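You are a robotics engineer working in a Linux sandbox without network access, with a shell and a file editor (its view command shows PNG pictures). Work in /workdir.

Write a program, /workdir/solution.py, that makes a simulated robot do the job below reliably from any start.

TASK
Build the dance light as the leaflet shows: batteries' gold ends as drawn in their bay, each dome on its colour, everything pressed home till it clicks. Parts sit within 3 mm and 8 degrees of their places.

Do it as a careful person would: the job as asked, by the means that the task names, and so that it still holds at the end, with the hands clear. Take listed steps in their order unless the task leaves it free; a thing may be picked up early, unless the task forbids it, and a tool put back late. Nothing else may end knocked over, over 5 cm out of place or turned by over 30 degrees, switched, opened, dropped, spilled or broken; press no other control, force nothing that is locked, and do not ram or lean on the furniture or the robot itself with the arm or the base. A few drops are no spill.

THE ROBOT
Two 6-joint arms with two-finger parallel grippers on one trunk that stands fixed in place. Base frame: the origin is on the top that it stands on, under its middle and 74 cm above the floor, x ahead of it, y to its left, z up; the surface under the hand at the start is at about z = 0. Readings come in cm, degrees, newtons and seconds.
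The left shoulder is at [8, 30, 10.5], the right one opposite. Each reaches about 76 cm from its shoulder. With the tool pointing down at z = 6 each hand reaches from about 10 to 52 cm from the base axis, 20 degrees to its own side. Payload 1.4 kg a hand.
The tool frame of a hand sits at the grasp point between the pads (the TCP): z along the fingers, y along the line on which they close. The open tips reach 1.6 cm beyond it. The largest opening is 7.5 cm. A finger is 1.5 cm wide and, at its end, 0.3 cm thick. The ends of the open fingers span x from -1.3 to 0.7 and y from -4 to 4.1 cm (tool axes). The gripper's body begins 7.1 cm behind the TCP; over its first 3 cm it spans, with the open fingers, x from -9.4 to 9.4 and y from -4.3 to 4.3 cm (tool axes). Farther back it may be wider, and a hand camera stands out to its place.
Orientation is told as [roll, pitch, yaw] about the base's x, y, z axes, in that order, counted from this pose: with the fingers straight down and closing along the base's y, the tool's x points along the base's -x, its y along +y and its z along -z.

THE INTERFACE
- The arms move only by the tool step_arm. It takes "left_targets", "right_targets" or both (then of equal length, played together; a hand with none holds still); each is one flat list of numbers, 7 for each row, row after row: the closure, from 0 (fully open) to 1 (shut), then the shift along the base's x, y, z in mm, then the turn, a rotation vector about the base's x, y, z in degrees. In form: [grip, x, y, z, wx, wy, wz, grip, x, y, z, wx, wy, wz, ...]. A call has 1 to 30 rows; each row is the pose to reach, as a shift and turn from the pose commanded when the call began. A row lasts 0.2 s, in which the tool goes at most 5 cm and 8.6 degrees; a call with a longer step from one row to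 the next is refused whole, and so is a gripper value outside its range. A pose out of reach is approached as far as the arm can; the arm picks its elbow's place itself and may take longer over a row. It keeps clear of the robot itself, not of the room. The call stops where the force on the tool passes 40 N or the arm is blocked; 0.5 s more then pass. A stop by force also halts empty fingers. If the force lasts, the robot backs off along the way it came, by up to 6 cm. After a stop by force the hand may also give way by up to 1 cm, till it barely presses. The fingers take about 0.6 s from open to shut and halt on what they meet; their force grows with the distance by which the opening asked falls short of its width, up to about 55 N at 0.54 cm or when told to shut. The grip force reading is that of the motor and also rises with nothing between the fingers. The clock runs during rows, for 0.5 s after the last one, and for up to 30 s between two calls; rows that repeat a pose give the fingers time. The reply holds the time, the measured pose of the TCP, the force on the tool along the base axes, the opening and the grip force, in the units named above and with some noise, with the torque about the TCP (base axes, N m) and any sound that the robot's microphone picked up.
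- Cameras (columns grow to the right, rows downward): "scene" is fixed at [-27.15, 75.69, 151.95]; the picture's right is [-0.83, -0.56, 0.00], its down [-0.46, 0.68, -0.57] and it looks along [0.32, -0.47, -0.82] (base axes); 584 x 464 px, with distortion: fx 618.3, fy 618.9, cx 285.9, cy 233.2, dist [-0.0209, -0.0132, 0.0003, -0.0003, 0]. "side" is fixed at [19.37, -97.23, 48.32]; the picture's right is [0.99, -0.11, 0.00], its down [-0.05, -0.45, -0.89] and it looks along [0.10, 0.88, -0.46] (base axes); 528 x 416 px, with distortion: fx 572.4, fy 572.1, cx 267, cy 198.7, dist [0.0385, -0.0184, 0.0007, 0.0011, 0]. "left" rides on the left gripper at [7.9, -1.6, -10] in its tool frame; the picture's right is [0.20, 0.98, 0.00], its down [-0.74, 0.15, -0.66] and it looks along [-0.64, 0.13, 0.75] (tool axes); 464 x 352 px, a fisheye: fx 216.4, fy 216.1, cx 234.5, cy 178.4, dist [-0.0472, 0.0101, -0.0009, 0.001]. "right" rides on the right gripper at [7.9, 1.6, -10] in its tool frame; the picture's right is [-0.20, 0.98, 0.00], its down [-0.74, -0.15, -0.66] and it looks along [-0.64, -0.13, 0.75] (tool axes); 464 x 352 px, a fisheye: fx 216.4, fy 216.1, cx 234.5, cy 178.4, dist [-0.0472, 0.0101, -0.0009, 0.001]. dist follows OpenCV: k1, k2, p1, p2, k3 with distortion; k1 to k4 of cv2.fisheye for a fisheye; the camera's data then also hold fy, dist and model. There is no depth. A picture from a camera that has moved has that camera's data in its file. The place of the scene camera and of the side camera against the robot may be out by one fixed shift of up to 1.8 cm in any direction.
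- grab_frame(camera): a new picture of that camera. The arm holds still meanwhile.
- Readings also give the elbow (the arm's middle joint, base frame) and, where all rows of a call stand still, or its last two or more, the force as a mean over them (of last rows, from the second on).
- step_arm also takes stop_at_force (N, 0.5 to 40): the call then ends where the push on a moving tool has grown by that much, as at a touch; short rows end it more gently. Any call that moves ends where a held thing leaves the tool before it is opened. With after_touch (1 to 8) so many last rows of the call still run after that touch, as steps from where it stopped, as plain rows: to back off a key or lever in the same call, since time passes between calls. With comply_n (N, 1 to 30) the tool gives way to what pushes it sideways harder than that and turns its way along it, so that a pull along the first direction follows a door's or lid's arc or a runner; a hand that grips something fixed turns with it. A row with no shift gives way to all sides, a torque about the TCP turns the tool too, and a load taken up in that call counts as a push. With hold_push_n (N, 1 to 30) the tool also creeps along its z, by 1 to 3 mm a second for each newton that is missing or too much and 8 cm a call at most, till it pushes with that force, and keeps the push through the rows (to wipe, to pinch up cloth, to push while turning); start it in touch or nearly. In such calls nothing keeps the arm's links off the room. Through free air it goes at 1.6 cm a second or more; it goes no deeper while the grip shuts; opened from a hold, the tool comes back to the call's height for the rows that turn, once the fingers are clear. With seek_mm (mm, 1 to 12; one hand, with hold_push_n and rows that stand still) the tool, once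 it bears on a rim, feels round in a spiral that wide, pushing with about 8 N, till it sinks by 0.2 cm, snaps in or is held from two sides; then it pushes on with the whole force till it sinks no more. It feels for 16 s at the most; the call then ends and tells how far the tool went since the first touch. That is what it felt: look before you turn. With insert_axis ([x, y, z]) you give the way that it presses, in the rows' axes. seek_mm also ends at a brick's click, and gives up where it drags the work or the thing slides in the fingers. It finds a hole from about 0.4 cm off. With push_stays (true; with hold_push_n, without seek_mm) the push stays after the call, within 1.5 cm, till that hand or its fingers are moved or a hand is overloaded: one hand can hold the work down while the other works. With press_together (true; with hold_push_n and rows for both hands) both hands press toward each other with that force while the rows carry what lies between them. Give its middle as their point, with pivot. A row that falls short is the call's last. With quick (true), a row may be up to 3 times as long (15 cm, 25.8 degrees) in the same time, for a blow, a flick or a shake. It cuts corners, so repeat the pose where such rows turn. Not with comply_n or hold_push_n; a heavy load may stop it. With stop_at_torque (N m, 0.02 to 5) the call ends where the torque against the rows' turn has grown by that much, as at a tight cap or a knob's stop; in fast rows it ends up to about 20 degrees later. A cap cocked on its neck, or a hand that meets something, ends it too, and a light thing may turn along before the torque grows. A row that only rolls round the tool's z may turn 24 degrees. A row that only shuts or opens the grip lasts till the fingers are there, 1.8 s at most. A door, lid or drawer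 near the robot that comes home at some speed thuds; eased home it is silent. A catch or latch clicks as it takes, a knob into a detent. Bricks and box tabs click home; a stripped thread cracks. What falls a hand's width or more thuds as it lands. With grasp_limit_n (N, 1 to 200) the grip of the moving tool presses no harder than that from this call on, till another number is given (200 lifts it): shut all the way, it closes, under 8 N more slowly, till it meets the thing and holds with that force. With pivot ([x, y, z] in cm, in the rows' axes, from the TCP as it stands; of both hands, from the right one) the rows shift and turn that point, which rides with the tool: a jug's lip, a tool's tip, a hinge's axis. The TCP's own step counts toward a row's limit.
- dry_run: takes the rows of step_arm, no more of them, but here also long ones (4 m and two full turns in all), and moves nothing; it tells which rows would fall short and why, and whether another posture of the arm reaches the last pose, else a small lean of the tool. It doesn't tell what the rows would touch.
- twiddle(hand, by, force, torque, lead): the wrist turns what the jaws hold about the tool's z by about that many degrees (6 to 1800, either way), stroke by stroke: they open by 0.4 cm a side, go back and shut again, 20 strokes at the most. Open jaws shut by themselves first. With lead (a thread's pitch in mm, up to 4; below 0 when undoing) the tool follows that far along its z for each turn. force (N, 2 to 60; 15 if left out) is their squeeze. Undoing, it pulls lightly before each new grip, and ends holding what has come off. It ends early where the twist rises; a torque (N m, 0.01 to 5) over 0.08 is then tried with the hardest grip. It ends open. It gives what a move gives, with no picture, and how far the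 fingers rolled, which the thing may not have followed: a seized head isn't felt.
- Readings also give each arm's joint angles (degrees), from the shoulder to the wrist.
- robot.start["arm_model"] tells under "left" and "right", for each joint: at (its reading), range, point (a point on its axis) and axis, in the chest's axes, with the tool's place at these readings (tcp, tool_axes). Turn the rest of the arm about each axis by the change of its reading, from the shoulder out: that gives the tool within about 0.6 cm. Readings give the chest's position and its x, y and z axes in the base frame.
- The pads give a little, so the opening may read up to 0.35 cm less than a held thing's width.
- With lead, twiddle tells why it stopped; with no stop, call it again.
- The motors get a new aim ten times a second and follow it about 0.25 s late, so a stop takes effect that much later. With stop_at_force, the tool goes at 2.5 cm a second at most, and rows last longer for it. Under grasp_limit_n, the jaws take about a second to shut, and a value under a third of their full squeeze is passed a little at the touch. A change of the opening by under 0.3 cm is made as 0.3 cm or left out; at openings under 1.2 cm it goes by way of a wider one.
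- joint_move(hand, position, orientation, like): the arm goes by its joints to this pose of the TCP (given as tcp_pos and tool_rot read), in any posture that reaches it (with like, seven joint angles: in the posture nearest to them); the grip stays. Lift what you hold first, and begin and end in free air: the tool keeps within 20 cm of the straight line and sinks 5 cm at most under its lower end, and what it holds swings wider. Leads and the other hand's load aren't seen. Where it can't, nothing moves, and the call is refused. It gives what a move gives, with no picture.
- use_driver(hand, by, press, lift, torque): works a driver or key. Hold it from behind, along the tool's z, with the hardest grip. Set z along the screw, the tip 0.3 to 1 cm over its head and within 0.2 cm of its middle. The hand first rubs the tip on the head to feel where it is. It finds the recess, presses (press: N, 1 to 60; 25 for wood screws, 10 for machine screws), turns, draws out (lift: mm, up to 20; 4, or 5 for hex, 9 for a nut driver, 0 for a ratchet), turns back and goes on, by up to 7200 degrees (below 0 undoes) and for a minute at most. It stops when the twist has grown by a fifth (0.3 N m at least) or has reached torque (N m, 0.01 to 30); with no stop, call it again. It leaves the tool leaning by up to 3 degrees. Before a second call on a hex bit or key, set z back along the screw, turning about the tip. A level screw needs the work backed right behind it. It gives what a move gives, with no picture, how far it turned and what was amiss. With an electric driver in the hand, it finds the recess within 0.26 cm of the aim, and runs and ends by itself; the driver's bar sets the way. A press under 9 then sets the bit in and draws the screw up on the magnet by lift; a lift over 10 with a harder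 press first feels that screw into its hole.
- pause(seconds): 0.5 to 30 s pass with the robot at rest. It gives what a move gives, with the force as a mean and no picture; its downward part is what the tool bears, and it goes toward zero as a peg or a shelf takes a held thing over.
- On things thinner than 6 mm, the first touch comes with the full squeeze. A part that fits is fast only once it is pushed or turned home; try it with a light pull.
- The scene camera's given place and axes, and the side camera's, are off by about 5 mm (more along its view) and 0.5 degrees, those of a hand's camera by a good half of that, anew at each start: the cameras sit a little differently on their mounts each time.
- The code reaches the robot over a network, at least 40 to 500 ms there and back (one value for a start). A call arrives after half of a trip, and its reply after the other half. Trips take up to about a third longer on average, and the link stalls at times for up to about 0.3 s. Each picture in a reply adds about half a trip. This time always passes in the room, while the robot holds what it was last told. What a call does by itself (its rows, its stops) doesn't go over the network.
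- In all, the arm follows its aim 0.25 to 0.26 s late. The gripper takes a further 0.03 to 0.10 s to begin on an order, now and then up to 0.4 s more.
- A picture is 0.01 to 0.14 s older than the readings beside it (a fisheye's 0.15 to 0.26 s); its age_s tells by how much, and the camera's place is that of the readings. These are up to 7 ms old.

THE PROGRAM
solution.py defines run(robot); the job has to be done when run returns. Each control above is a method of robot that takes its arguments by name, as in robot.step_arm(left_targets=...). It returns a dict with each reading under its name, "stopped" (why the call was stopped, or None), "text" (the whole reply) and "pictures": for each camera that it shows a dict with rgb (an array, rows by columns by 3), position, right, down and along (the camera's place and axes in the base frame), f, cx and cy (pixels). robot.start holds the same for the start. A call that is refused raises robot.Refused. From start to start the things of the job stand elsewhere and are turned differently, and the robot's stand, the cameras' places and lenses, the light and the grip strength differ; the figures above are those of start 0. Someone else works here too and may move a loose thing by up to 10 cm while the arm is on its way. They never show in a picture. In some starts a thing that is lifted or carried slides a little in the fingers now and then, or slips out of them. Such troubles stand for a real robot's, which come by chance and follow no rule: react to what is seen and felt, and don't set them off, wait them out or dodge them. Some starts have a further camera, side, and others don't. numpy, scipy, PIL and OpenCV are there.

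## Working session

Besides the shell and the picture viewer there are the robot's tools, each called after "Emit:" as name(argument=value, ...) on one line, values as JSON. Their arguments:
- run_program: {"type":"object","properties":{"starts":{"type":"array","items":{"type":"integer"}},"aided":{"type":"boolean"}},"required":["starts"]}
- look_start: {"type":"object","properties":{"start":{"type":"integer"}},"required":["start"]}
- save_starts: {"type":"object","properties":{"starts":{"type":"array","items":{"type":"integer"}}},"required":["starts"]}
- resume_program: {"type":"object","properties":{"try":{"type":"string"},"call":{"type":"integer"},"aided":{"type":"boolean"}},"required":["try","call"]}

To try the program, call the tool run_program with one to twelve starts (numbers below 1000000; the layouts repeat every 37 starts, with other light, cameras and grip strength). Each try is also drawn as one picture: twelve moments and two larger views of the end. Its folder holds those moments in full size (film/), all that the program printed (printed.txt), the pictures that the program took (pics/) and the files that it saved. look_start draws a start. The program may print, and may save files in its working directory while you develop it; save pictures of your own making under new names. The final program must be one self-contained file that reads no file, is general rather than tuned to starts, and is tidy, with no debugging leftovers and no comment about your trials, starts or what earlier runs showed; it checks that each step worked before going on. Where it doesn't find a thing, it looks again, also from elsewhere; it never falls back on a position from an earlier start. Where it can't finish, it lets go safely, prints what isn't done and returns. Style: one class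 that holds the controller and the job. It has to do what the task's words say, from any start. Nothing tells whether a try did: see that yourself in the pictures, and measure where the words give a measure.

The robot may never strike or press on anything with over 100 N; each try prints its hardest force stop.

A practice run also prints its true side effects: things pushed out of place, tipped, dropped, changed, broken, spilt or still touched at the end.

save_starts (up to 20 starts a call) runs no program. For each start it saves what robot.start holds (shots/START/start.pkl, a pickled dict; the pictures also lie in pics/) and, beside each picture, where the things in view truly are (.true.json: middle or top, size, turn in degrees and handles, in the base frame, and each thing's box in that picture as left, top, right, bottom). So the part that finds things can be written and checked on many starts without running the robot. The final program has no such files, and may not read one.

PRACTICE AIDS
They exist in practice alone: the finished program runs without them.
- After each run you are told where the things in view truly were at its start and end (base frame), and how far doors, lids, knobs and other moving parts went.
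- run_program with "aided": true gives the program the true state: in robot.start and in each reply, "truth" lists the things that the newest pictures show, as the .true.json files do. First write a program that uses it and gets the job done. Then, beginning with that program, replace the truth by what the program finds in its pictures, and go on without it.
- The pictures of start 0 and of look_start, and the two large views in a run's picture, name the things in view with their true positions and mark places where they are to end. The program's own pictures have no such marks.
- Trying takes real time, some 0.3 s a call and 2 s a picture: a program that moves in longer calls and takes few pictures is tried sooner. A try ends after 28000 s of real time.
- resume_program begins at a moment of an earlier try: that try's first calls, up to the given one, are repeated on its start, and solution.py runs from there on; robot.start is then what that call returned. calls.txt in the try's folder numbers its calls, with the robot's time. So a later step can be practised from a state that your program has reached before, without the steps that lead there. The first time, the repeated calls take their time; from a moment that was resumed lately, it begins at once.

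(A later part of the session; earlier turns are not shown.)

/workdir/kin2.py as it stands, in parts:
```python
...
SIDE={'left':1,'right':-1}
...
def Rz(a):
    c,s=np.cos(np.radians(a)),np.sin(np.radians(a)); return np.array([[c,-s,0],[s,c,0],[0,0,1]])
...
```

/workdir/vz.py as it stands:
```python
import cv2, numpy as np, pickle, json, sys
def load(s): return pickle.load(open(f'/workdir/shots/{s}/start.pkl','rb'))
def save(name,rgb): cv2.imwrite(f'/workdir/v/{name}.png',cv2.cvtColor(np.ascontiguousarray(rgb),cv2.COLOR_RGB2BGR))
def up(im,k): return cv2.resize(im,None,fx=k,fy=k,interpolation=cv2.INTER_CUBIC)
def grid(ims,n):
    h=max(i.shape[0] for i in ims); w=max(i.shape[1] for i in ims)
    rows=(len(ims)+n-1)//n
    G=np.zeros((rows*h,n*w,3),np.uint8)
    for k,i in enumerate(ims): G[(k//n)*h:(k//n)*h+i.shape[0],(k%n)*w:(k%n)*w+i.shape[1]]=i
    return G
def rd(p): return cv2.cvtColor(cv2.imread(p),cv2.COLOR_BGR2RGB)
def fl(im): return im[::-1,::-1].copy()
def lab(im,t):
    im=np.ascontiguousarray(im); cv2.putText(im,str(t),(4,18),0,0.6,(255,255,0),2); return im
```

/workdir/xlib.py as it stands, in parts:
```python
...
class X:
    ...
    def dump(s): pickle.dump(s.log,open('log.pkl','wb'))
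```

```bash
cd /workdir
cat >> vz.py <<'EOF'
def pics(run):
    L=pickle.load(open(f'/workdir/runs/{run}/log.pkl','rb')); out=[]; last=None
    for n,t,k,o in L:
        if 'left_tcp_pos' in o: last=o
        if n=='grab_frame': out.append((k['camera'],t,o['pictures'][k['camera']],last))
    return out
EOF
python3 -c "
from vz import *
P=[p for p in pics('004_start1') if p[1]=='big']; Q=[p for p in pics('004_start29') if p[1]=='big']
save('a',grid([lab(fl(p[2]['rgb']),i) for i,p in list(enumerate(P))[0:52:7]]+[lab(fl(p[2]['rgb']),i) for i,p in list(enumerate(Q))[3:52:7]],4))
"
```

```text
(no output)
```

View /workdir/v/a.png

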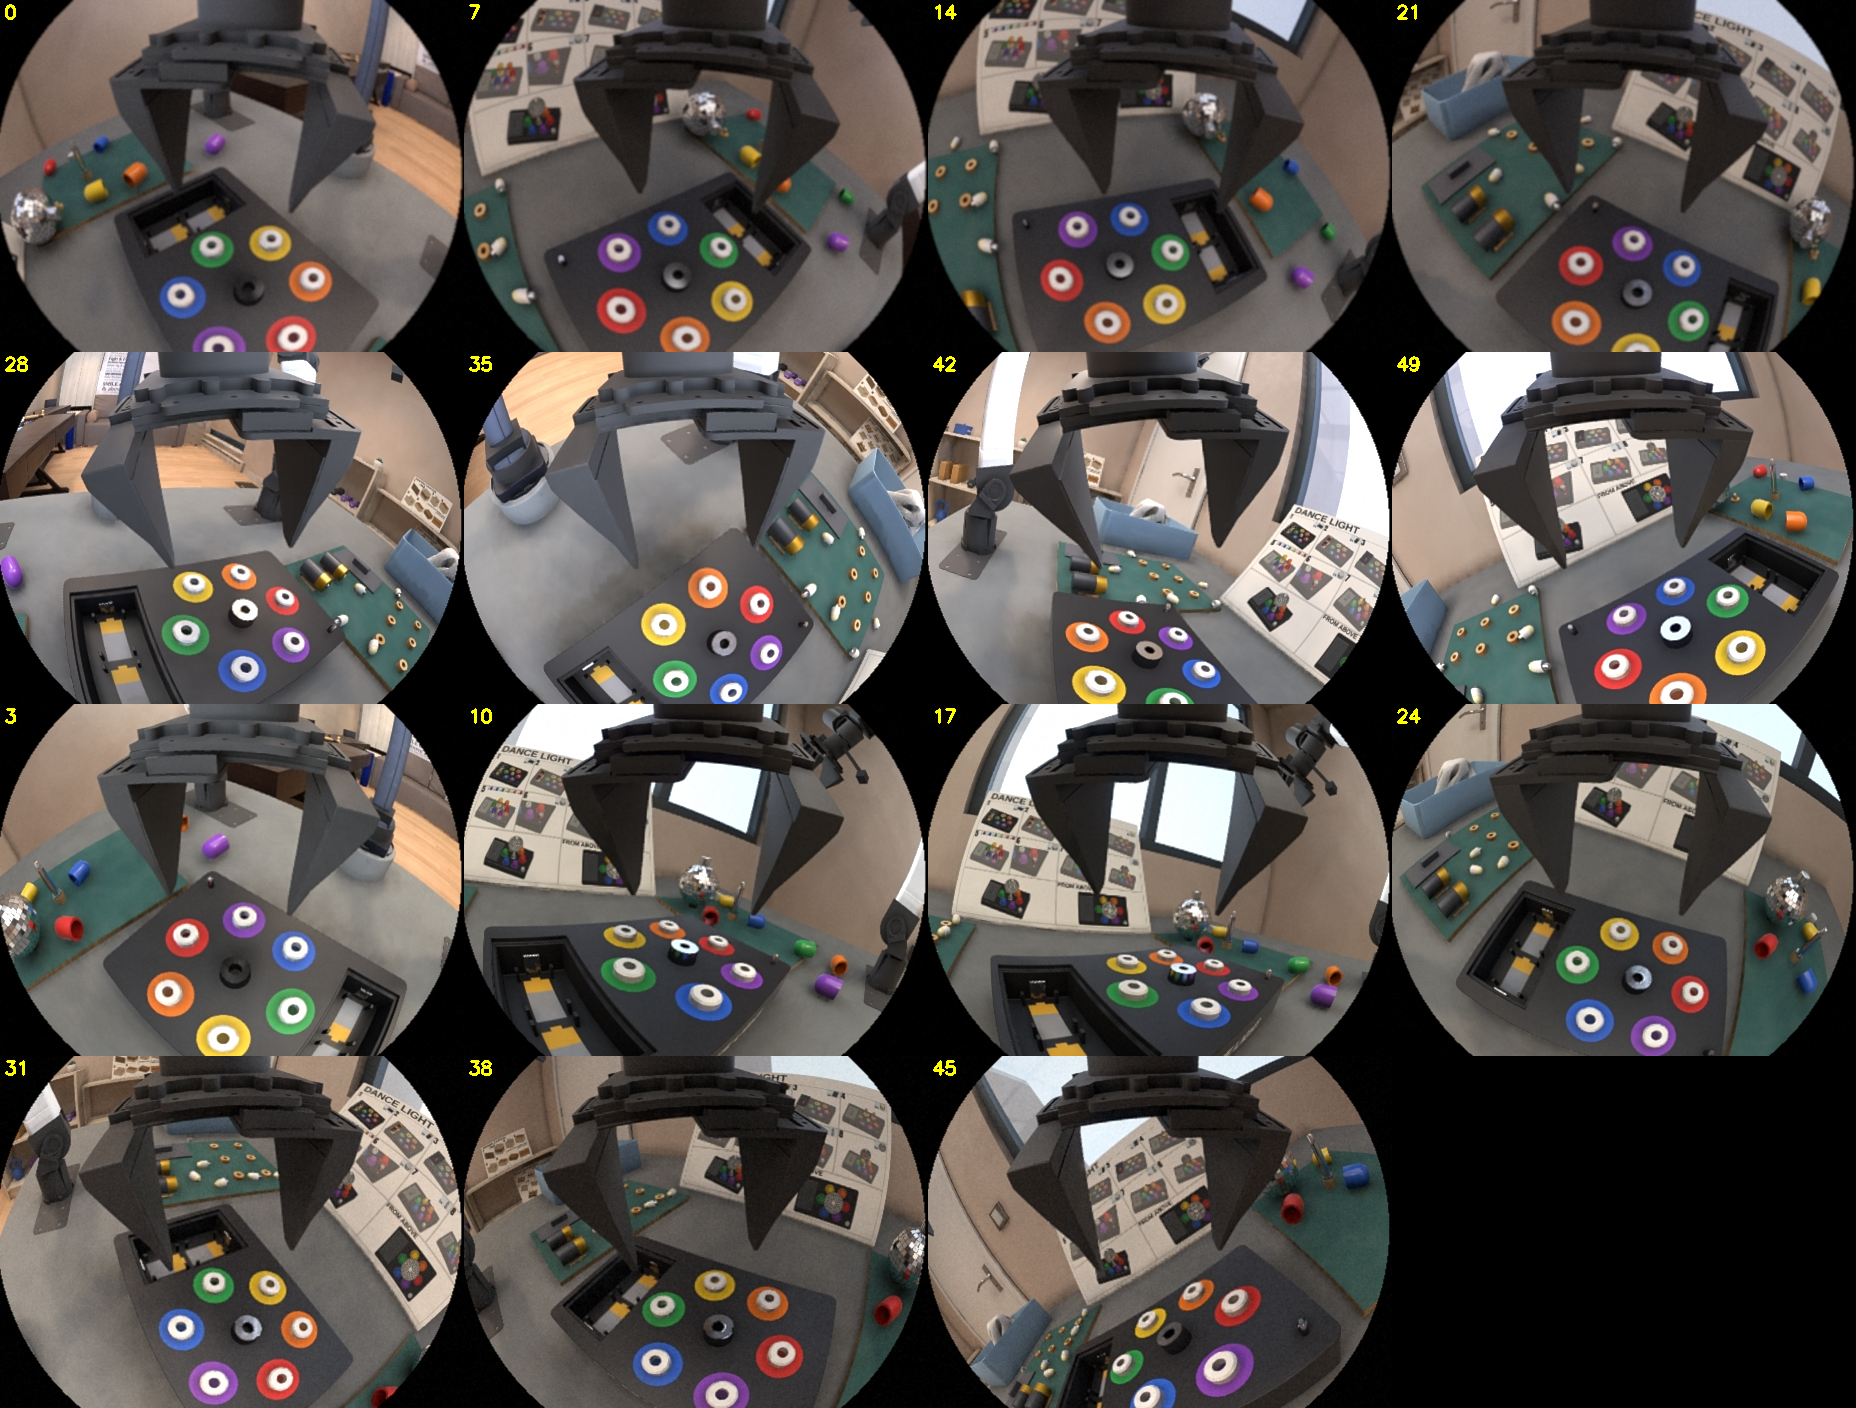

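```bash
cd /workdir; cat > vis0.py <<'EOF'
import numpy as np, cv2
from scipy.spatial.transform import Rotation as Rot
from kin2 import *
def camT(c): 
    R=np.array([c['right'],c['down'],c['along']]).T; u,_,v=np.linalg.svd(R)
    return np.array(c['position'],float),u@v
def proj(c,X):
    d=c['dist']
    if c['model']=='fisheye':
        r=np.hypot(X[...,0],X[...,1])+1e-12; t=np.arctan2(r,X[...,2]); t2=t*t
        k=t*(1+t2*(d[0]+t2*(d[1]+t2*(d[2]+t2*d[3]))))/r
        x,y=X[...,0]*k,X[...,1]*k
    else:
        x,y=X[...,0]/X[...,2],X[...,1]/X[...,2]; r2=x*x+y*y; k=1+r2*(d[0]+r2*(d[1]+r2*d[4]))
        x,y=x*k+2*d[2]*x*y+d[3]*(r2+2*x*x),y*k+d[2]*(r2+2*y*y)+2*d[3]*x*y
    return np.stack([c['f']*x+c['cx'],c['fy']*y+c['cy']],-1)
def rays(c,uv):
    uv=np.asarray(uv,float); x=(uv[...,0]-c['cx'])/c['f']; y=(uv[...,1]-c['cy'])/c['fy']; d=c['dist']
    r=np.hypot(x,y)+1e-12; t=r.copy()
    if c['model']=='fisheye':
        for i in range(8): t2=t*t; t=r/(1+t2*(d[0]+t2*(d[1]+t2*(d[2]+t2*d[3]))))
    else:
        for i in range(8): t2=t*t; t=r/(1+t2*(d[0]+t2*(d[1]+t2*d[4])))
        t=np.arctan(t)
    return np.stack([np.sin(t)*x/r,np.sin(t)*y/r,np.cos(t)],-1)
def samp(im,uv):
    sh=uv.shape[:-1]; m=uv.reshape(-1,uv.shape[-2] if uv.ndim>2 else 1,2).astype(np.float32)
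    o=cv2.remap(im,m,None,cv2.INTER_LINEAR,borderMode=cv2.BORDER_REPLICATE)
    return o.reshape(sh+im.shape[2:])
HUE={'red':(345,8),'orange':(12,32),'yellow':(38,62),'green':(105,152),'blue':(205,240),'purple':(262,300)}
def blobs(rgb):
    hsv=cv2.cvtColor(cv2.GaussianBlur(rgb,(0,0),.8).astype(np.float32)/255,cv2.COLOR_RGB2HSV); out={}
    for n,(a,b) in HUE.items():
        m=(((hsv[...,0]-a)%360)<((b-a)%360))&(hsv[...,1]>(.62 if n=='orange' else .5))&(hsv[...,2]>.2)
        cs,_=cv2.findContours(m.astype(np.uint8),cv2.RETR_EXTERNAL,cv2.CHAIN_APPROX_NONE); out[n]=[]
        for c in cs:
            hl=cv2.convexHull(c); M=cv2.moments(hl)
            if M['m00']>40: out[n].append((M['m10']/M['m00'],M['m01']/M['m00'],M['m00']))
    return out
def move(T,x,c):
    r=Rot.from_rotvec(x[3:6],degrees=True).as_matrix(); return r@(T[0]-c)+c+x[:3],r@T[1]
def discs(RH,CX): return np.array([[CX+RH*np.cos(a),RH*np.sin(a),5.2] for a in np.radians(np.arange(6)*60)])
def fitbase(c,T,D,RD,verbose=False):
    """T: camera pose in the kit frame"""
    from scipy.optimize import least_squares
    B=blobs(c['rgb']); uv=proj(c,(D-T[0])@T[1]); ob=[]
    for i,n in enumerate(HUE):
        dist=np.linalg.norm(D[i]-T[0])
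        L=[b for b in B[n] if np.hypot(b[0]-uv[i,0],b[1]-uv[i,1])<40 and b[2]>.15*np.pi*(RD*216/dist)**2 and b[1]>12]
        if L: ob.append((i,max(L,key=lambda b:b[2])[:2]))
    if len(ob)<4: return None
    I=[o[0] for o in ob]; U=np.array([o[1] for o in ob]); C=D.mean(0)
    def f(x):
        p,R=move(T,x,C); return np.r_[(proj(c,(D[I]-p)@R)-U).ravel()/1.5,x[:3]/1.,x[3:]/3]
    T=move(T,least_squares(f,np.zeros(6),loss='soft_l1').x,C)
    im=c['rgb'].astype(np.float32); ch=im.max(2)-im.min(2)
    a=np.linspace(0,2*np.pi,48,endpoint=False); n3=np.c_[np.cos(a),np.sin(a),0*a]
    X=(D[:,None]+RD*n3).reshape(-1,3); Tn=np.tile(np.c_[-np.sin(a),np.cos(a),0*a],(6,1)); N3=np.tile(n3,(6,1))
    b=np.zeros(2)
    for L in (5,3,2.5):
        u=proj(c,(X-T[0])@T[1]); t=proj(c,(X+.01*Tn-T[0])@T[1])-u; n=np.c_[t[:,1],-t[:,0]]; n/=np.linalg.norm(n,axis=1)[:,None]
        o=proj(c,(X+.01*N3-T[0])@T[1])-u; n*=np.sign((n*o).sum(1))[:,None]; wd=(n*o).sum(1)*100
        s=np.arange(-L-1,L+1.01,.25); P=samp(ch,u[:,None]+s[None,:,None]*n[:,None])
        from scipy.ndimage import gaussian_filter1d as gf
        G=-gf(P,3,axis=1,order=1,mode='nearest')*4; k=G[:,4:-4].argmax(1)+4; ar=np.arange(len(k))
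        g0,g1,g2=G[ar,k-1],G[ar,k],G[ar,k+1]; d=s[k]+.25*np.clip((g0-g2)/(2*(g0-2*g1+g2)-1e-9),-1,1)
        v=(X-T[0]); elev=-v[:,2]/np.linalg.norm(v[:,:2],axis=1); far=(N3[:,:2]*v[:,:2]).sum(1)/np.linalg.norm(v[:,:2],axis=1)
        ok=(g1>8)&(u[:,1]>4)&(u[:,1]<347)&(np.hypot(u[:,0]-232,u[:,1]-176)<222)&(wd>4)&~((far>.6)&(elev<1.0))
        E=u+d[:,None]*n
        def f(x):
            p,R=move(T,x,C); return np.r_[(((proj(c,(X[ok]+x[7]*N3[ok]*0-p)@R)-E[ok])*n[ok]).sum(1)+x[6])/.15,x[:3]/1,x[3:6]/3,x[6],x[7]]
        r=least_squares(f,np.r_[np.zeros(6),b],loss='soft_l1'); T=move(T,r.x,C); b=r.x[6:]
    return T,b[0],np.median(np.abs(r.fun[:-8]))*.15,ok.sum(),np.sqrt(np.diag(np.linalg.inv(r.jac.T@r.jac)))
def ortho(c,T,z,x0,x1,y0,y1,k):
    xs=np.arange(x0,x1,1/k); ys=np.arange(y1,y0,-1/k); X,Y=np.meshgrid(xs,ys)
    u=proj(c,(np.stack([X,Y,X*0+z],-1)-T[0])@T[1])
    ok=(u[...,1]>0)&(u[...,1]<351)&(np.hypot(u[...,0]-232,u[...,1]-176)<226)
    return cv2.remap(c['rgb'],u.astype(np.float32),None,cv2.INTER_CUBIC),ok
EOF
cat > cal1.py <<'EOF'
from vz import *; from vis0 import *
import sys
RH,CX,RD=map(float,sys.argv[1:4]); D=discs(RH,CX); res={}
for run in ('004_start1','004_start16','004_start29'):
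    st=int(run.split('start')[1]); b=json.load(open(f'shots/{st}/pics/000_scene.true.json'))['things'][0]
    Bp=np.array([*b['centre'][:2],0]); BR=Rz(b['yaw']); res[run]=[]
    for h,tag,c,o in pics(run):
        if h not in SIDE: continue
        p,R=camT(c); T0=(BR.T@(p-Bp),BR.T@R); r=fitbase(c,T0,D,RD)
        res[run].append((h,tag,c,o,T0,r,(Bp,BR)))
    g=[r[5] for r in res[run] if r[5]]
    for h in SIDE:
        g=[r[5] for r in res[run] if r[5] and r[0]==h]
        print(run,h,len(g),'bias',np.median([r[1] for r in g]).round(2),'res',np.median([r[2] for r in g]).round(3),np.median([r[4] for r in g],0).round(3))
pickle.dump(res,open('cal1.pkl','wb'))
for z,name in ((5.2,'a'),):
    S=[];
    for h,tag,c,o,T0,r,_ in res['004_start29']+res['004_start16']:
        if r and tag=='big' and r[0][0][2]>19:
            im,ok=ortho(c,r[0],z,-14,14,-9,9,40); im=im.astype(np.float16); im[~ok]=np.nan; S.append(im)
    M=np.nan_to_num(np.nanmedian(np.array(S[:25]),0)).astype(np.float32); M=(255*(M/255)**.6).clip(0,255).astype(np.uint8)
    for x in range(-14,14): cv2.line(M,((x+14)*40,0),((x+14)*40,12),(255,0,0)); cv2.putText(M,str(x),((x+14)*40,25),0,.4,(255,255,0))
    for y in range(-9,9): cv2.line(M,(0,(9-y)*40),(12,(9-y)*40),(255,0,0)); cv2.putText(M,str(y),(14,(9-y)*40),0,.4,(255,255,0))
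    save(name,M)
EOF
time python3 cal1.py 4.8 3.5 1.8 2>&1 | grep -v Warn
```

```text
004_start1 left 44 bias -0.68 res 0.137 [0.002 0.003 0.006 0.07  0.068 0.025 0.016 1.   ]
004_start1 right 44 bias -0.89 res 0.126 [0.005 0.003 0.006 0.069 0.063 0.035 0.017 1.   ]
004_start16 left 44 bias -0.8 res 0.134 [0.005 0.003 0.006 0.066 0.062 0.038 0.019 1.   ]
004_start16 right 44 bias -0.86 res 0.147 [0.003 0.004 0.006 0.074 0.075 0.035 0.017 1.   ]
004_start29 left 44 bias -0.88 res 0.14 [0.005 0.003 0.006 0.058 0.057 0.035 0.019 1.   ]
004_start29 right 43 bias -0.88 res 0.143 [0.005 0.004 0.006 0.06  0.058 0.034 0.018 1.   ]
real	0m57.856s
user	0m54.508s
sys	0m5.068s
```

View /workdir/v/a.png

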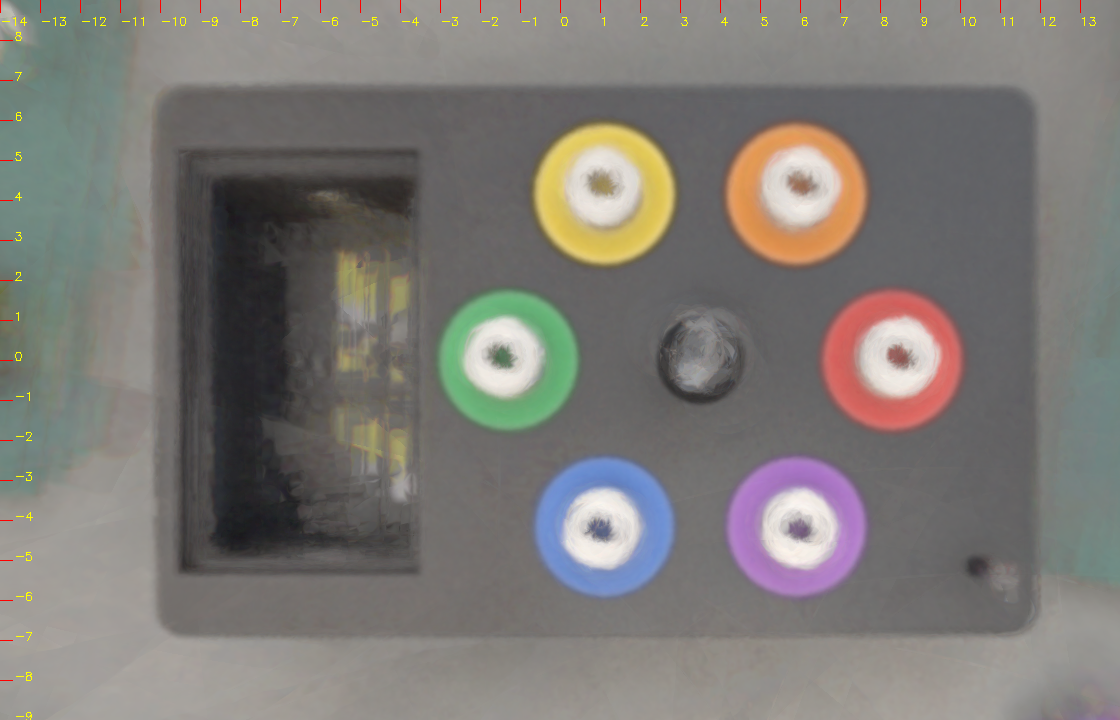

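```bash
cd /workdir; sed -i 's/^for z,name in.*/for z,name in ():/' cal1.py; python3 cal1.py 5.2 2.8 1.9 2>&1 | grep -v Warn
cat > cal2.py <<'EOF'
from vis0 import *; import pickle, sys
from scipy.optimize import least_squares
np.set_printoptions(precision=2,suppress=True,linewidth=200)
res=pickle.load(open('cal1.pkl','rb'))
def grav(h,q):
    p,R,P,A,Rs=fk(h,q,True)
    com=[(P[1]+P[2])/2,(P[2]+P[3])/2,(P[3]+P[4])/2,P[4],p+R@[-4.4,0,-10]]; m=[1.5,1.,.45,.35,.7]
    first=[0,0,1,2,3,4]
    return np.array([sum(np.cross((com[k]-P[j])/100,[0,0,-9.81*m[k]])@A[j] for k in range(first[j],5)) for j in range(6)])
def data(run):
    out=[]; prev={}
    for h,tag,c,o,T0,r,(Bp,BR) in res[run]:
        q=np.array(o[h+'_joint angles'])[[0,1,3,4,5,6]]; p,R=camT(c)
        if h not in prev:
            p0,R0=fk(h,q); prev[h]=[np.array([-15,-15,70,70,90,0.]),np.zeros(6),(R0.T@(p-p0),R0.T@R)]
        M=prev[h][2]; Rt=R@M[1].T; q=ik(h,p-Rt@M[0],Rt)
        dq=q-prev[h][0]; prev[h][0]=q; prev[h][1]=np.clip(prev[h][1]+dq/.3,-1,1)
        if r: out.append(dict(h=h,tag=tag,q=q,M=M,T=r[0],B=(Bp,BR),g=grav(h,q),d=prev[h][1].copy()))
    return out
if __name__=='__main__':
  for run in res:
    Dt=data(run); C=np.array([2.8,0,5.2])
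    for name,use in (('none',[0,0,0,0]),('off',[1,0,0,0]),('off+sag',[1,1,0,0]),('off+sag+sgn',[1,1,1,0]),('off+sag+sgn+dir',[1,1,1,1])):
        def f(x,raw=False):
            E=[]
            for d in Dt:
                y=x[5:35] if d['h']=='left' else x[35:65]
                q=d['q']+use[0]*y[:6]+use[1]*y[6:12]*d['g']+use[2]*y[12:18]*np.tanh(d['g']/.05)+use[3]*y[18:24]*d['d']
                p,R=fk(d['h'],q); pc=p+R@(d['M'][0]+y[24:27]); Rc=R@Rot.from_rotvec(y[27:30],degrees=True).as_matrix()@d['M'][1]
                BR=Rz(x[3])@d['B'][1]; pm=d['B'][0]+x[:3]+BR@(C+(d['T'][0]-C)*(1+x[4]/100)); Rm=BR@d['T'][1]
                tm=pm+Rm@Rc.T@(p-pc)
                E.append(np.r_[tm-p,Rot.from_matrix(Rm@Rc.T).as_rotvec(degrees=True)])
            E=np.array(E)
            if raw: return E
            return np.r_[(E/[.1,.1,.1,.3,.3,.3]).ravel(),x/5]
        r=least_squares(f,np.zeros(65),max_nfev=6); E=f(r.x,True); x=r.x
        print(run,name,'rms',np.sqrt((E**2).mean(0)),'base',x[:5])
        if name in ('off+sag+sgn+dir',):
            for y in (x[5:35],x[35:]): print('    off',y[:6],'sag',y[6:12],'sgn',y[12:18],'\n      dir',y[18:24],'cam',y[24:])
EOF
time python3 cal2.py
```

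```text
004_start1 left 44 bias -0.15 res 0.106 [0.002 0.003 0.006 0.062 0.063 0.023 0.014 1.   ]
004_start1 right 44 bias -0.36 res 0.089 [0.004 0.002 0.006 0.058 0.053 0.027 0.014 1.   ]
004_start16 left 44 bias -0.28 res 0.095 [0.005 0.003 0.006 0.057 0.055 0.03  0.016 1.   ]
004_start16 right 44 bias -0.34 res 0.102 [0.003 0.004 0.006 0.061 0.063 0.027 0.015 1.   ]
004_start29 left 44 bias -0.36 res 0.096 [0.004 0.002 0.005 0.052 0.053 0.027 0.016 1.   ]
004_start29 right 44 bias -0.37 res 0.1 [0.004 0.003 0.005 0.053 0.049 0.026 0.015 1.   ]
004_start1 none rms [0.25 0.22 0.12 1.1  1.16 0.34] base [ 0.46  0.17 -1.32  1.74 -7.03]
004_start1 off rms [0.07 0.06 0.07 0.2  0.2  0.19] base [ 0.68 -0.23 -1.6  -0.06  0.48]
004_start1 off+sag rms [0.07 0.06 0.07 0.18 0.16 0.19] base [ 0.75 -0.25 -1.82 -0.07  0.64]
004_start1 off+sag+sgn rms [0.07 0.06 0.07 0.18 0.16 0.18] base [ 0.77 -0.27 -1.82 -0.07  0.62]
004_start1 off+sag+sgn+dir rms [0.04 0.04 0.06 0.17 0.15 0.16] base [ 0.78 -0.25 -1.72 -0.16  0.86]
    off [-0.53 -0.22 -2.16 -2.25 -2.52 -1.59] sag [-0.    0.11  0.88 -0.24 -0.3   0.  ] sgn [ 0.    0.02 -2.16  0.11  0.14  0.  ] 
      dir [-0.15 -0.01 -0.    0.02 -0.14 -0.03] cam [ 0.34  0.46 -0.3  -0.17 -0.09  1.31]
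    off [ 0.29  0.57 -0.34 -1.74  2.71 -0.5 ] sag [-0.    0.    0.17 -0.39  0.42  0.  ] sgn [ 0.    0.57 -0.34  0.52  0.07  0.  ] 
      dir [-0.17 -0.07 -0.03  0.05 -0.03  0.01] cam [-0.19  0.13 -0.25 -0.55 -0.23 -0.18]
004_start16 none rms [0.16 0.14 0.14 0.84 0.85 0.38] base [ 0.23 -0.07 -1.1   1.02 -3.76]
004_start16 off rms [0.07 0.06 0.06 0.16 0.15 0.21] base [ 0.57 -0.62 -1.67 -0.2   0.74]
004_start16 off+sag rms [0.07 0.06 0.06 0.15 0.13 0.21] base [ 0.6  -0.63 -1.67 -0.2   0.68]
004_start16 off+sag+sgn rms [0.07 0.06 0.06 0.15 0.13 0.21] base [ 0.61 -0.64 -1.69 -0.2   0.67]
004_start16 off+sag+sgn+dir rms [0.04 0.04 0.05 0.14 0.12 0.18] base [ 0.64 -0.58 -1.41 -0.16  0.39]
    off [ 0.29  0.13 -0.76 -2.21 -0.89  0.8 ] sag [-0.    0.02  0.38 -0.41 -0.45 -0.  ] sgn [ 0.    0.13 -0.76 -0.32  0.03  0.  ] 
      dir [-0.14  0.01 -0.    0.   -0.09 -0.03] cam [ 0.15  0.02 -0.28 -0.46 -0.06 -1.  ]
    off [-0.12  0.13 -0.98 -0.89  2.48 -2.83] sag [-0.    0.02  0.45 -0.46  0.19 -0.  ] sgn [-0.    0.13 -0.98  0.47 -0.04 -0.  ] 
      dir [-0.17  0.05  0.08  0.08 -0.05 -0.04] cam [-0.31 -0.46 -0.01  0.31  0.   -2.91]
004_start29 none rms [0.31 0.37 0.2  1.39 1.15 0.73] base [-0.58  0.47 -0.18  0.19 -5.05]
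004_start29 off rms [0.07 0.07 0.07 0.18 0.14 0.21] base [-0.8  -0.1  -1.23 -0.6   0.38]
004_start29 off+sag rms [0.07 0.06 0.07 0.15 0.13 0.21] base [-0.81 -0.12 -1.22 -0.64  0.53]
004_start29 off+sag+sgn rms [0.07 0.06 0.07 0.15 0.14 0.21] base [-0.8  -0.13 -1.28 -0.62  0.28]
004_start29 off+sag+sgn+dir rms [0.04 0.04 0.05 0.14 0.13 0.2 ] base [-0.79 -0.13 -1.24 -0.63  0.48]
    off [ 1.13  0.06 -0.95 -0.22  1.88 -0.5 ] sag [ 0.    0.07  0.47 -0.44 -0.26 -0.  ] sgn [ 0.    0.06 -0.95  1.33  0.16 -0.  ] 
      dir [-0.13 -0.12 -0.01  0.02  0.07  0.05] cam [-0.11 -0.1   0.08 -0.43  0.17  0.6 ]
    off [-0.75 -0.14 -0.45  2.87  0.48 -0.41] sag [ 0.    0.06  0.29 -0.28 -0.98 -0.  ] sgn [ 0.   -0.14 -0.45  0.21  0.2   0.  ] 
      dir [-0.12 -0.02  0.02 -0.01 -0.05 -0.01] cam [-0.21 -0.    0.16 -0.32 -0.28 -0.67]
real	3m24.910s
user	3m32.791s
sys	0m0.282s
```

```bash
cd /workdir
cat > geo1.py <<'EOF'
from vz import *; from vis0 import *
res=pickle.load(open('cal1.pkl','rb'))
V=[(c,r[0],run,h) for run in res for h,tag,c,o,T0,r,_ in res[run] if r and tag=='big']
def plane(c,T,o,a,b,w,h,k):
    A,B=np.meshgrid(np.arange(0,w,1/k),np.arange(0,h,1/k))
    u=proj(c,(np.array(o)+A[...,None]*a+B[...,None]*b-T[0])@T[1])
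    im=cv2.remap(c['rgb'],u.astype(np.float32),None,cv2.INTER_CUBIC)
    return (255*(im/255.)**.55).astype(np.uint8)
def ticks(M,x0,y0,k,sx=1,sy=-1):
    M=np.ascontiguousarray(M)
    for i in range(int(M.shape[1]/k)+1): cv2.line(M,(i*k,0),(i*k,8),(255,0,0)); cv2.putText(M,'%g'%(x0+sx*i),(i*k,20),0,.35,(255,255,0))
    for i in range(int(M.shape[0]/k)+1): cv2.line(M,(0,i*k),(8,i*k),(255,0,0)); cv2.putText(M,'%g'%(y0+sy*i),(10,i*k+4),0,.35,(255,255,0))
    return M
def vis(c,T,X,m=10):
    u=proj(c,(np.array(X)-T[0])@T[1]); return ((u[:,1]>m)&(u[:,1]<150)&(np.hypot(u[:,0]-232,u[:,1]-176)<215)).all()
if __name__=='__main__':
    ex,ey,ez=np.eye(3)
    S=sorted([v for v in V if vis(v[0],v[1],[[-8,0,2],[-8,4,2]],2)],key=lambda v:np.hypot(v[1][0][0]+8,v[1][0][1])/(v[1][0][2]-3))
    print([np.round(v[1][0],1) for v in S[:6]])
    ims=[ticks(plane(c,T,[-13,8,5.2],ex,-ey,10,16,45),-13,8,45) for c,T,_,_ in S[:4]]
    ims+=[ticks(plane(c,T,[-13,8,2.0],ex,-ey,10,16,45),-13,8,45) for c,T,_,_ in S[:4]]
    save('a',grid(ims,4))
EOF
python3 geo1.py
```

```text
[array([-6.2, -2.7, 22.1]), array([-5.1, -2.3, 22.9]), array([-1.8,  0.7, 25.4]), array([-1.9, -2.7, 24.2]), array([-6.9, -6.8, 20.4]), array([ 0.2, -3.4, 25. ])]
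```

View /workdir/v/a.png

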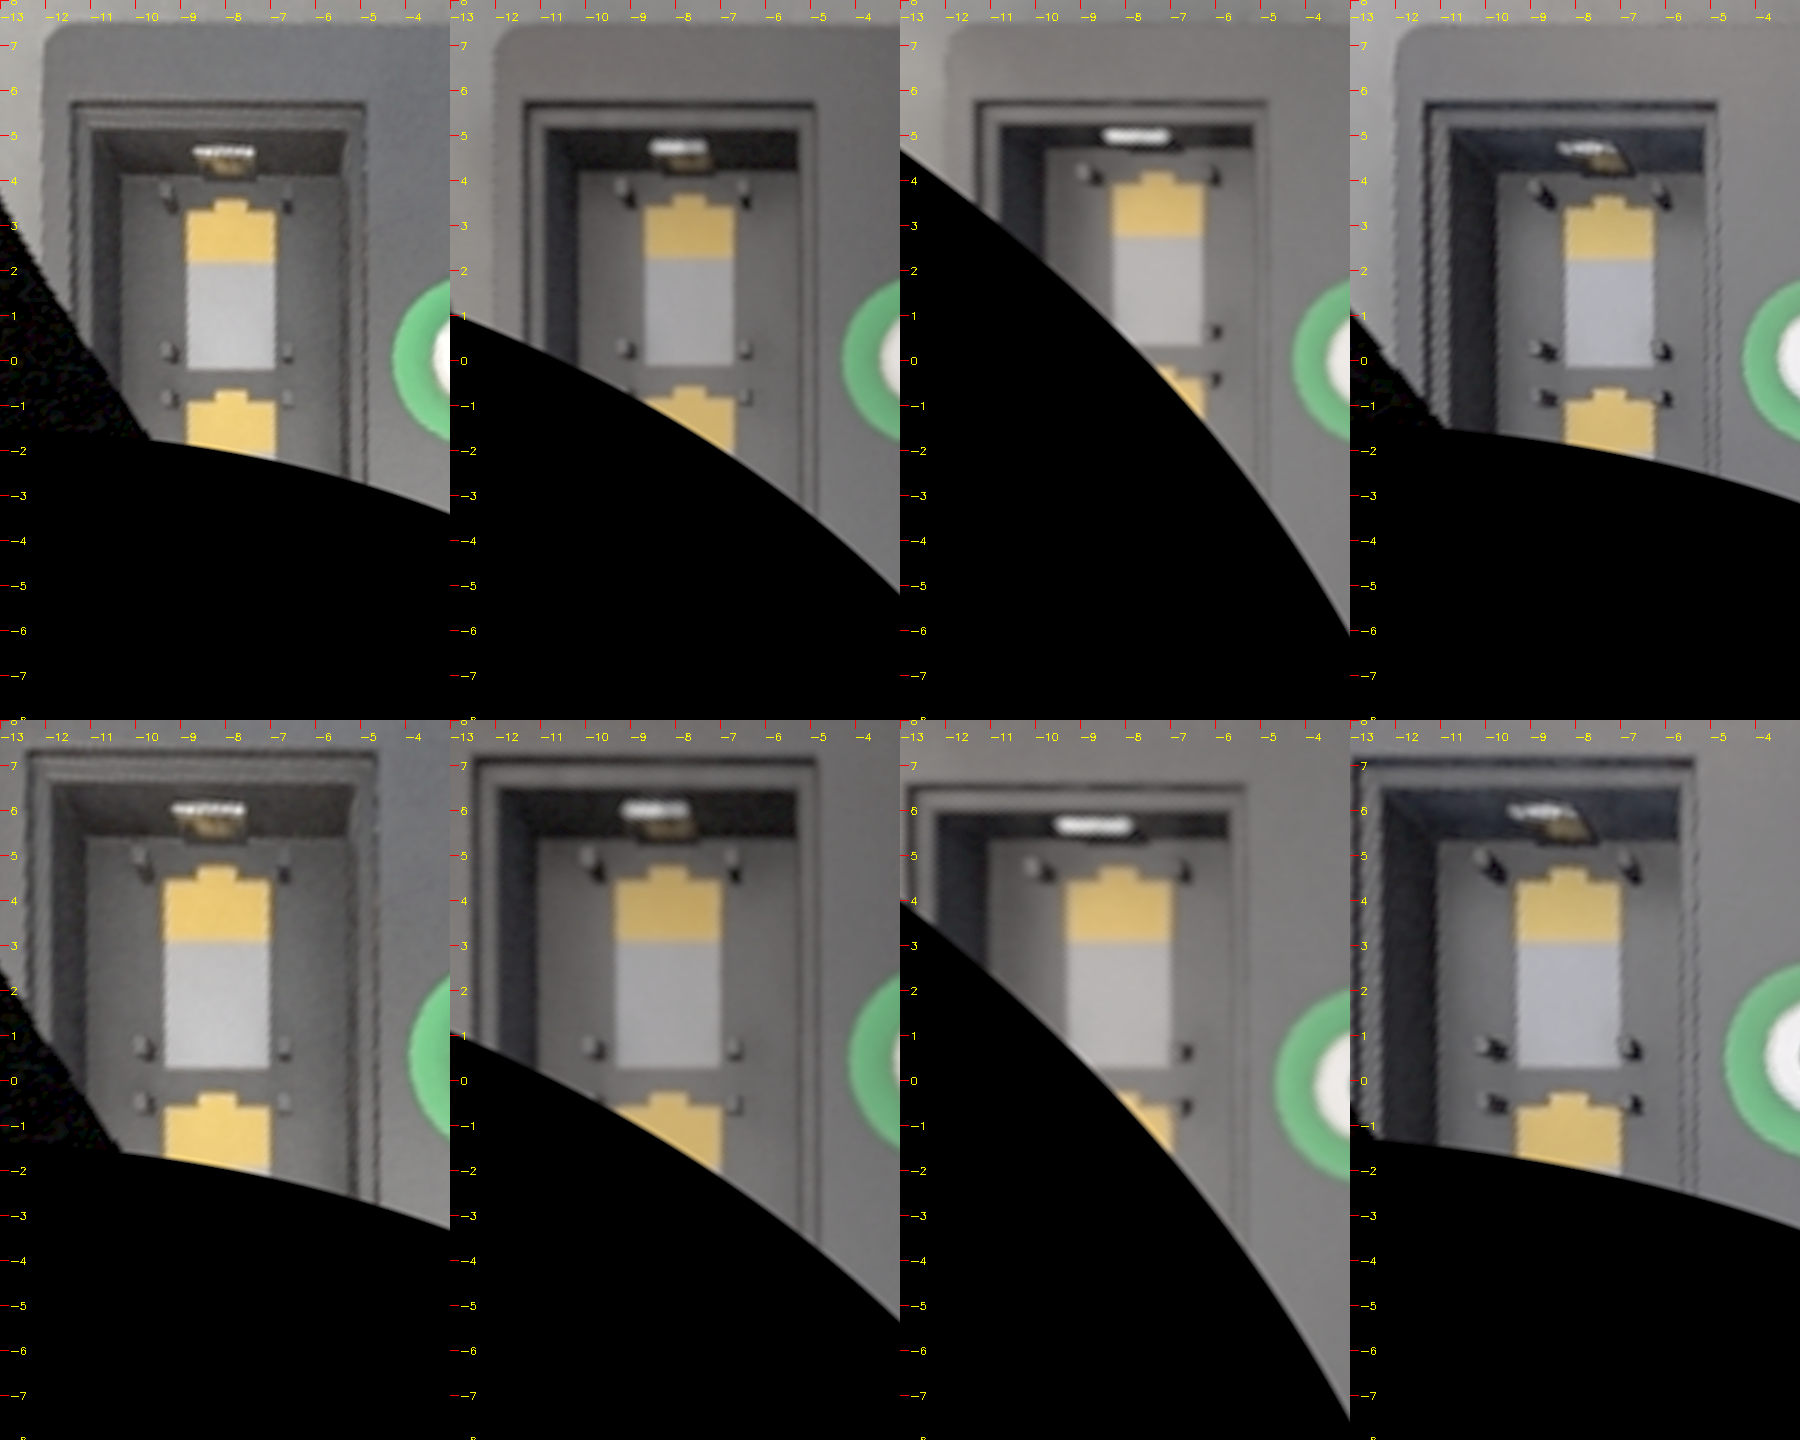

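```bash
cd /workdir; cat > geo2.py <<'EOF'
from geo1 import *
ex,ey,ez=np.eye(3)
def sweep(name,cx,cy,w,zs):
    S=[v for v in V if vis(v[0],v[1],[[cx-w,cy-w,5],[cx+w,cy+w,5],[cx-w,cy+w,5],[cx+w,cy-w,5]],2) and v[1][0][2]>17]
    out=[]
    for z in zs:
        A=np.array([plane(c,T,[cx-w,cy+w,z],ex,-ey,2*w,2*w,int(100/w)).astype(np.float32) for c,T,_,_ in S])
        out.append(lab(A.mean(0).astype(np.uint8),'%.1f'%z))
    print(name,len(S)); return [cv2.resize(o,(200,200)) for o in out]
ims=sweep('collar',8,0,2,np.arange(5.3,6.15,.1))+sweep('hub',2.8,0,2,np.arange(5.7,6.55,.1))+sweep('shaft',10.5,-5.7,1,np.arange(5.2,6.9,.2))+sweep('bay',-8.2,1,2.5,np.arange(1.5,2.35,.1))
G=grid(ims,9)
S=sorted([v for v in V if vis(v[0],v[1],[[8,-7.5,1],[12,-7.5,1],[10,-5,7]],2) and v[1][0][1]<-12],key=lambda v:v[1][0][2]/-(v[1][0][1]+7.5))
print([np.round(v[1][0],1) for v in S[:6]])
im2=[ticks(plane(c,T,[3,-7.5,8],ex,-ez,10,8,45),3,8,45) for c,T,_,_ in S[:4]]
H=grid(im2,4); W=np.zeros((G.shape[0]+H.shape[0],1800,3),np.uint8); W[:G.shape[0]]=G; W[G.shape[0]:,:H.shape[1]]=H
save('a',W)
EOF
python3 geo2.py
```

```text
collar 107
hub 125
shaft 83
bay 31
[]Traceback (most recent call last):
  File "/workdir/geo2.py", line 15, in <module>
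    H=grid(im2,4); W=np.zeros((G.shape[0]+H.shape[0],1800,3),np.uint8); W[:G.shape[0]]=G; W[G.shape[0]:,:H.shape[1]]=H
  File "/workdir/vz.py", line 6, in grid
    h=max(i.shape[0] for i in ims); w=max(i.shape[1] for i in ims)
ValueError: max() iterable argument is empty
```

View /workdir/v/a.png

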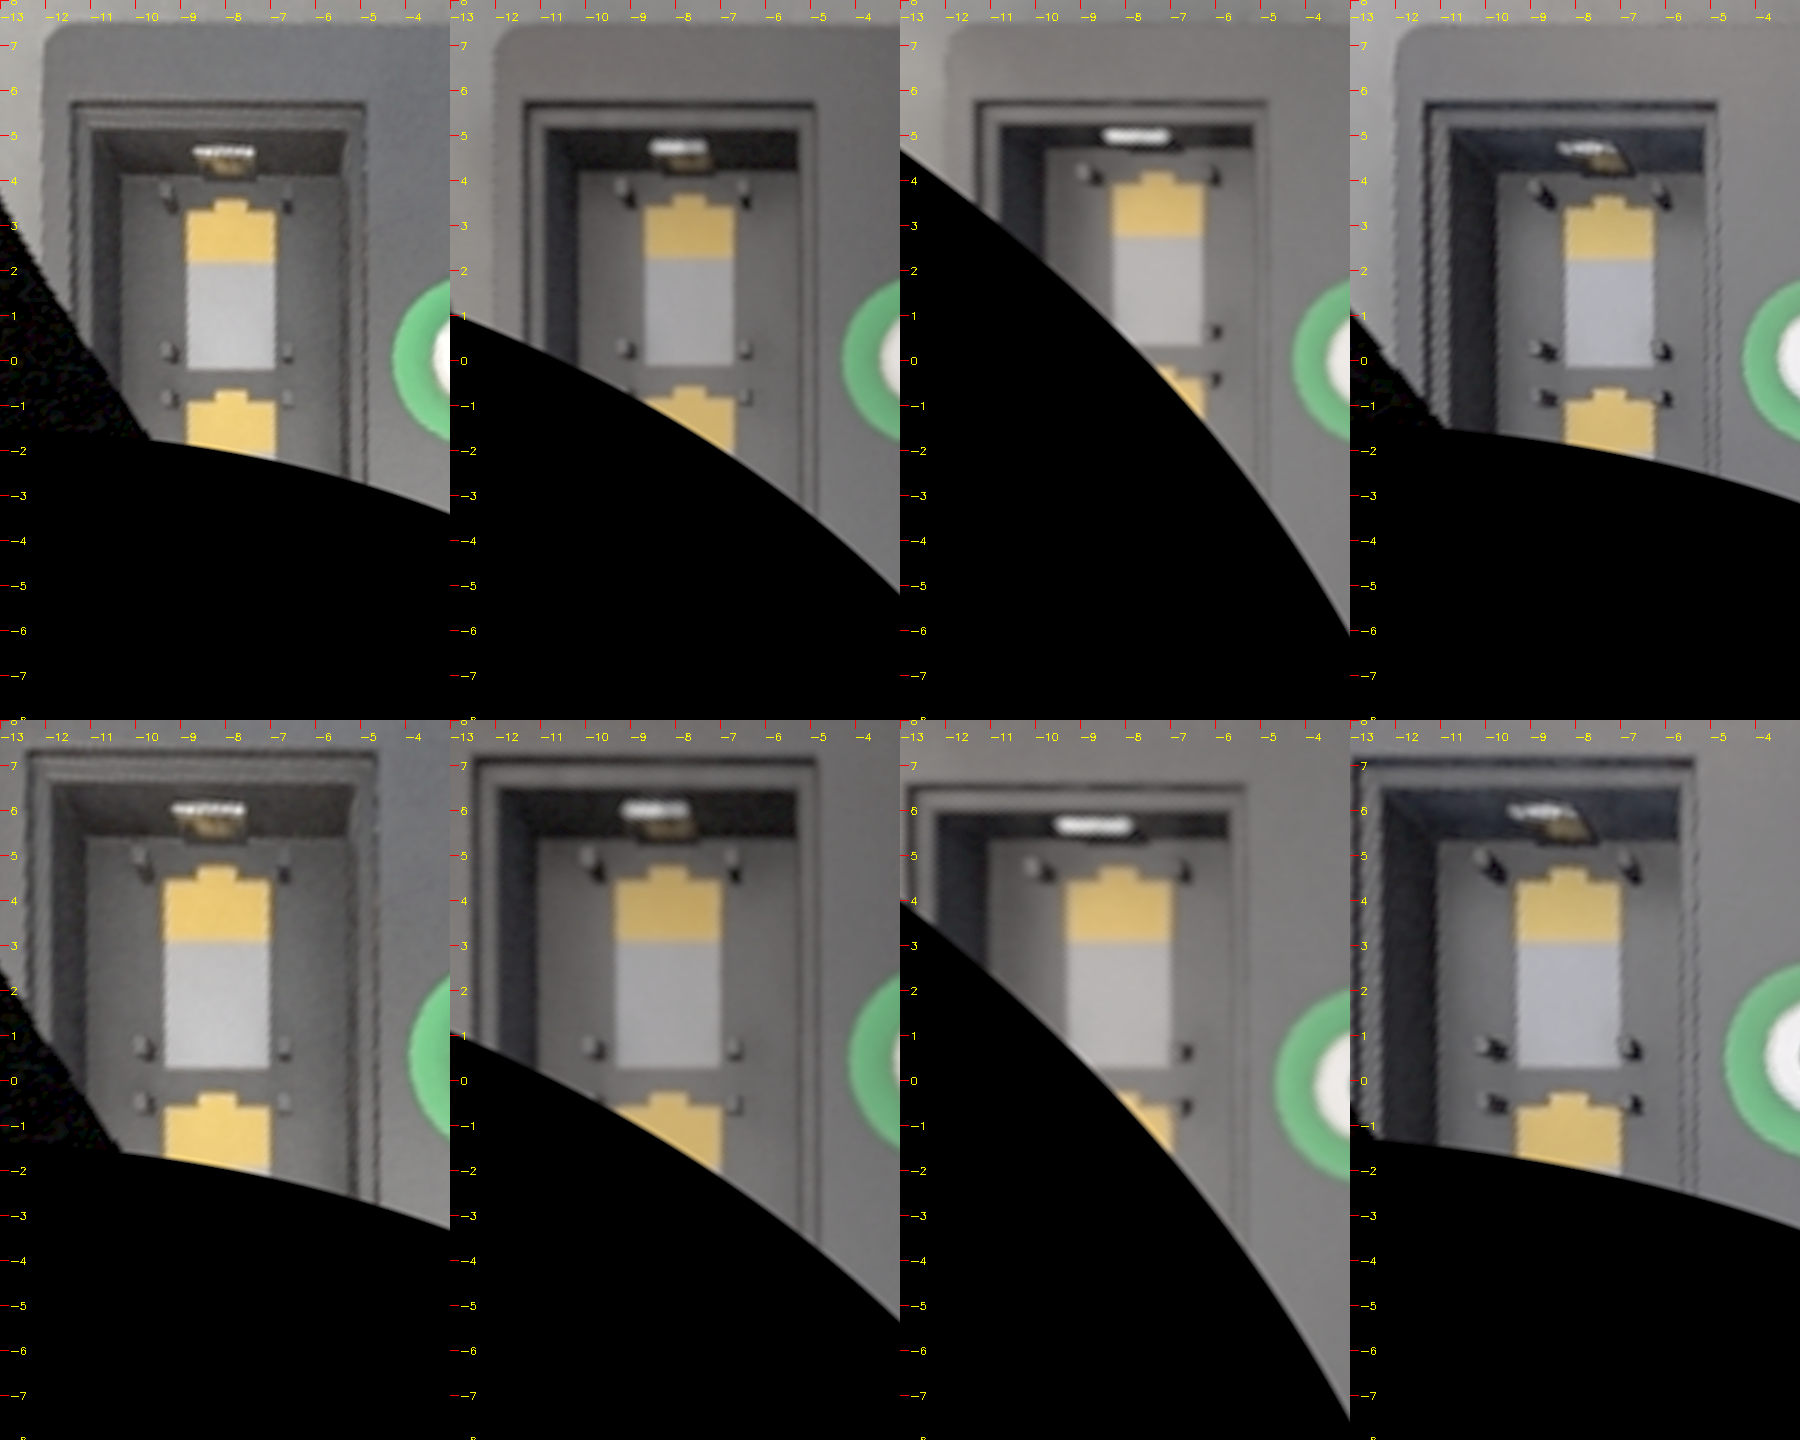

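```bash
cd /workdir; python3 - <<'EOF'
s=open('geo2.py').read()
i=s.index('S=sorted([v for v in V if vis(v[0],v[1],[[8,-7.5,1]')
s=s[:i]+'''
im2=[]
for sy in (-1,1):
    S=sorted([v for v in V if vis(v[0],v[1],[[0,sy*7.5,4.5]],0) and sy*v[1][0][1]>9],key=lambda v:(v[1][0][2]-5)/(sy*v[1][0][1]-7.5))
    print([np.round(v[1][0],1) for v in S[:3]])
    im2+=[ticks(plane(c,T,[-5,sy*7.5,8],ex,-ez,10,8,45),-5,8,45) for c,T,_,_ in S[:2]]
H=grid(im2,4) if im2 else G[:1]; W=np.zeros((G.shape[0]+H.shape[0],1800,3),np.uint8); W[:G.shape[0]]=G; W[G.shape[0]:,:H.shape[1]]=H
save('a',W)
'''
open('geo2.py','w').write(s)
EOF
python3 geo2.py
```

```text
collar 107
hub 125
shaft 83
bay 31
[array([  5.1, -14. ,  17.1]), array([-11.3, -10.4,  13.6]), array([-10.6, -10.2,  14.9])]
[array([14.1, 15.2, 14.1]), array([13.3, 15.1, 15.5]), array([12.7, 13.2, 15. ])]
```

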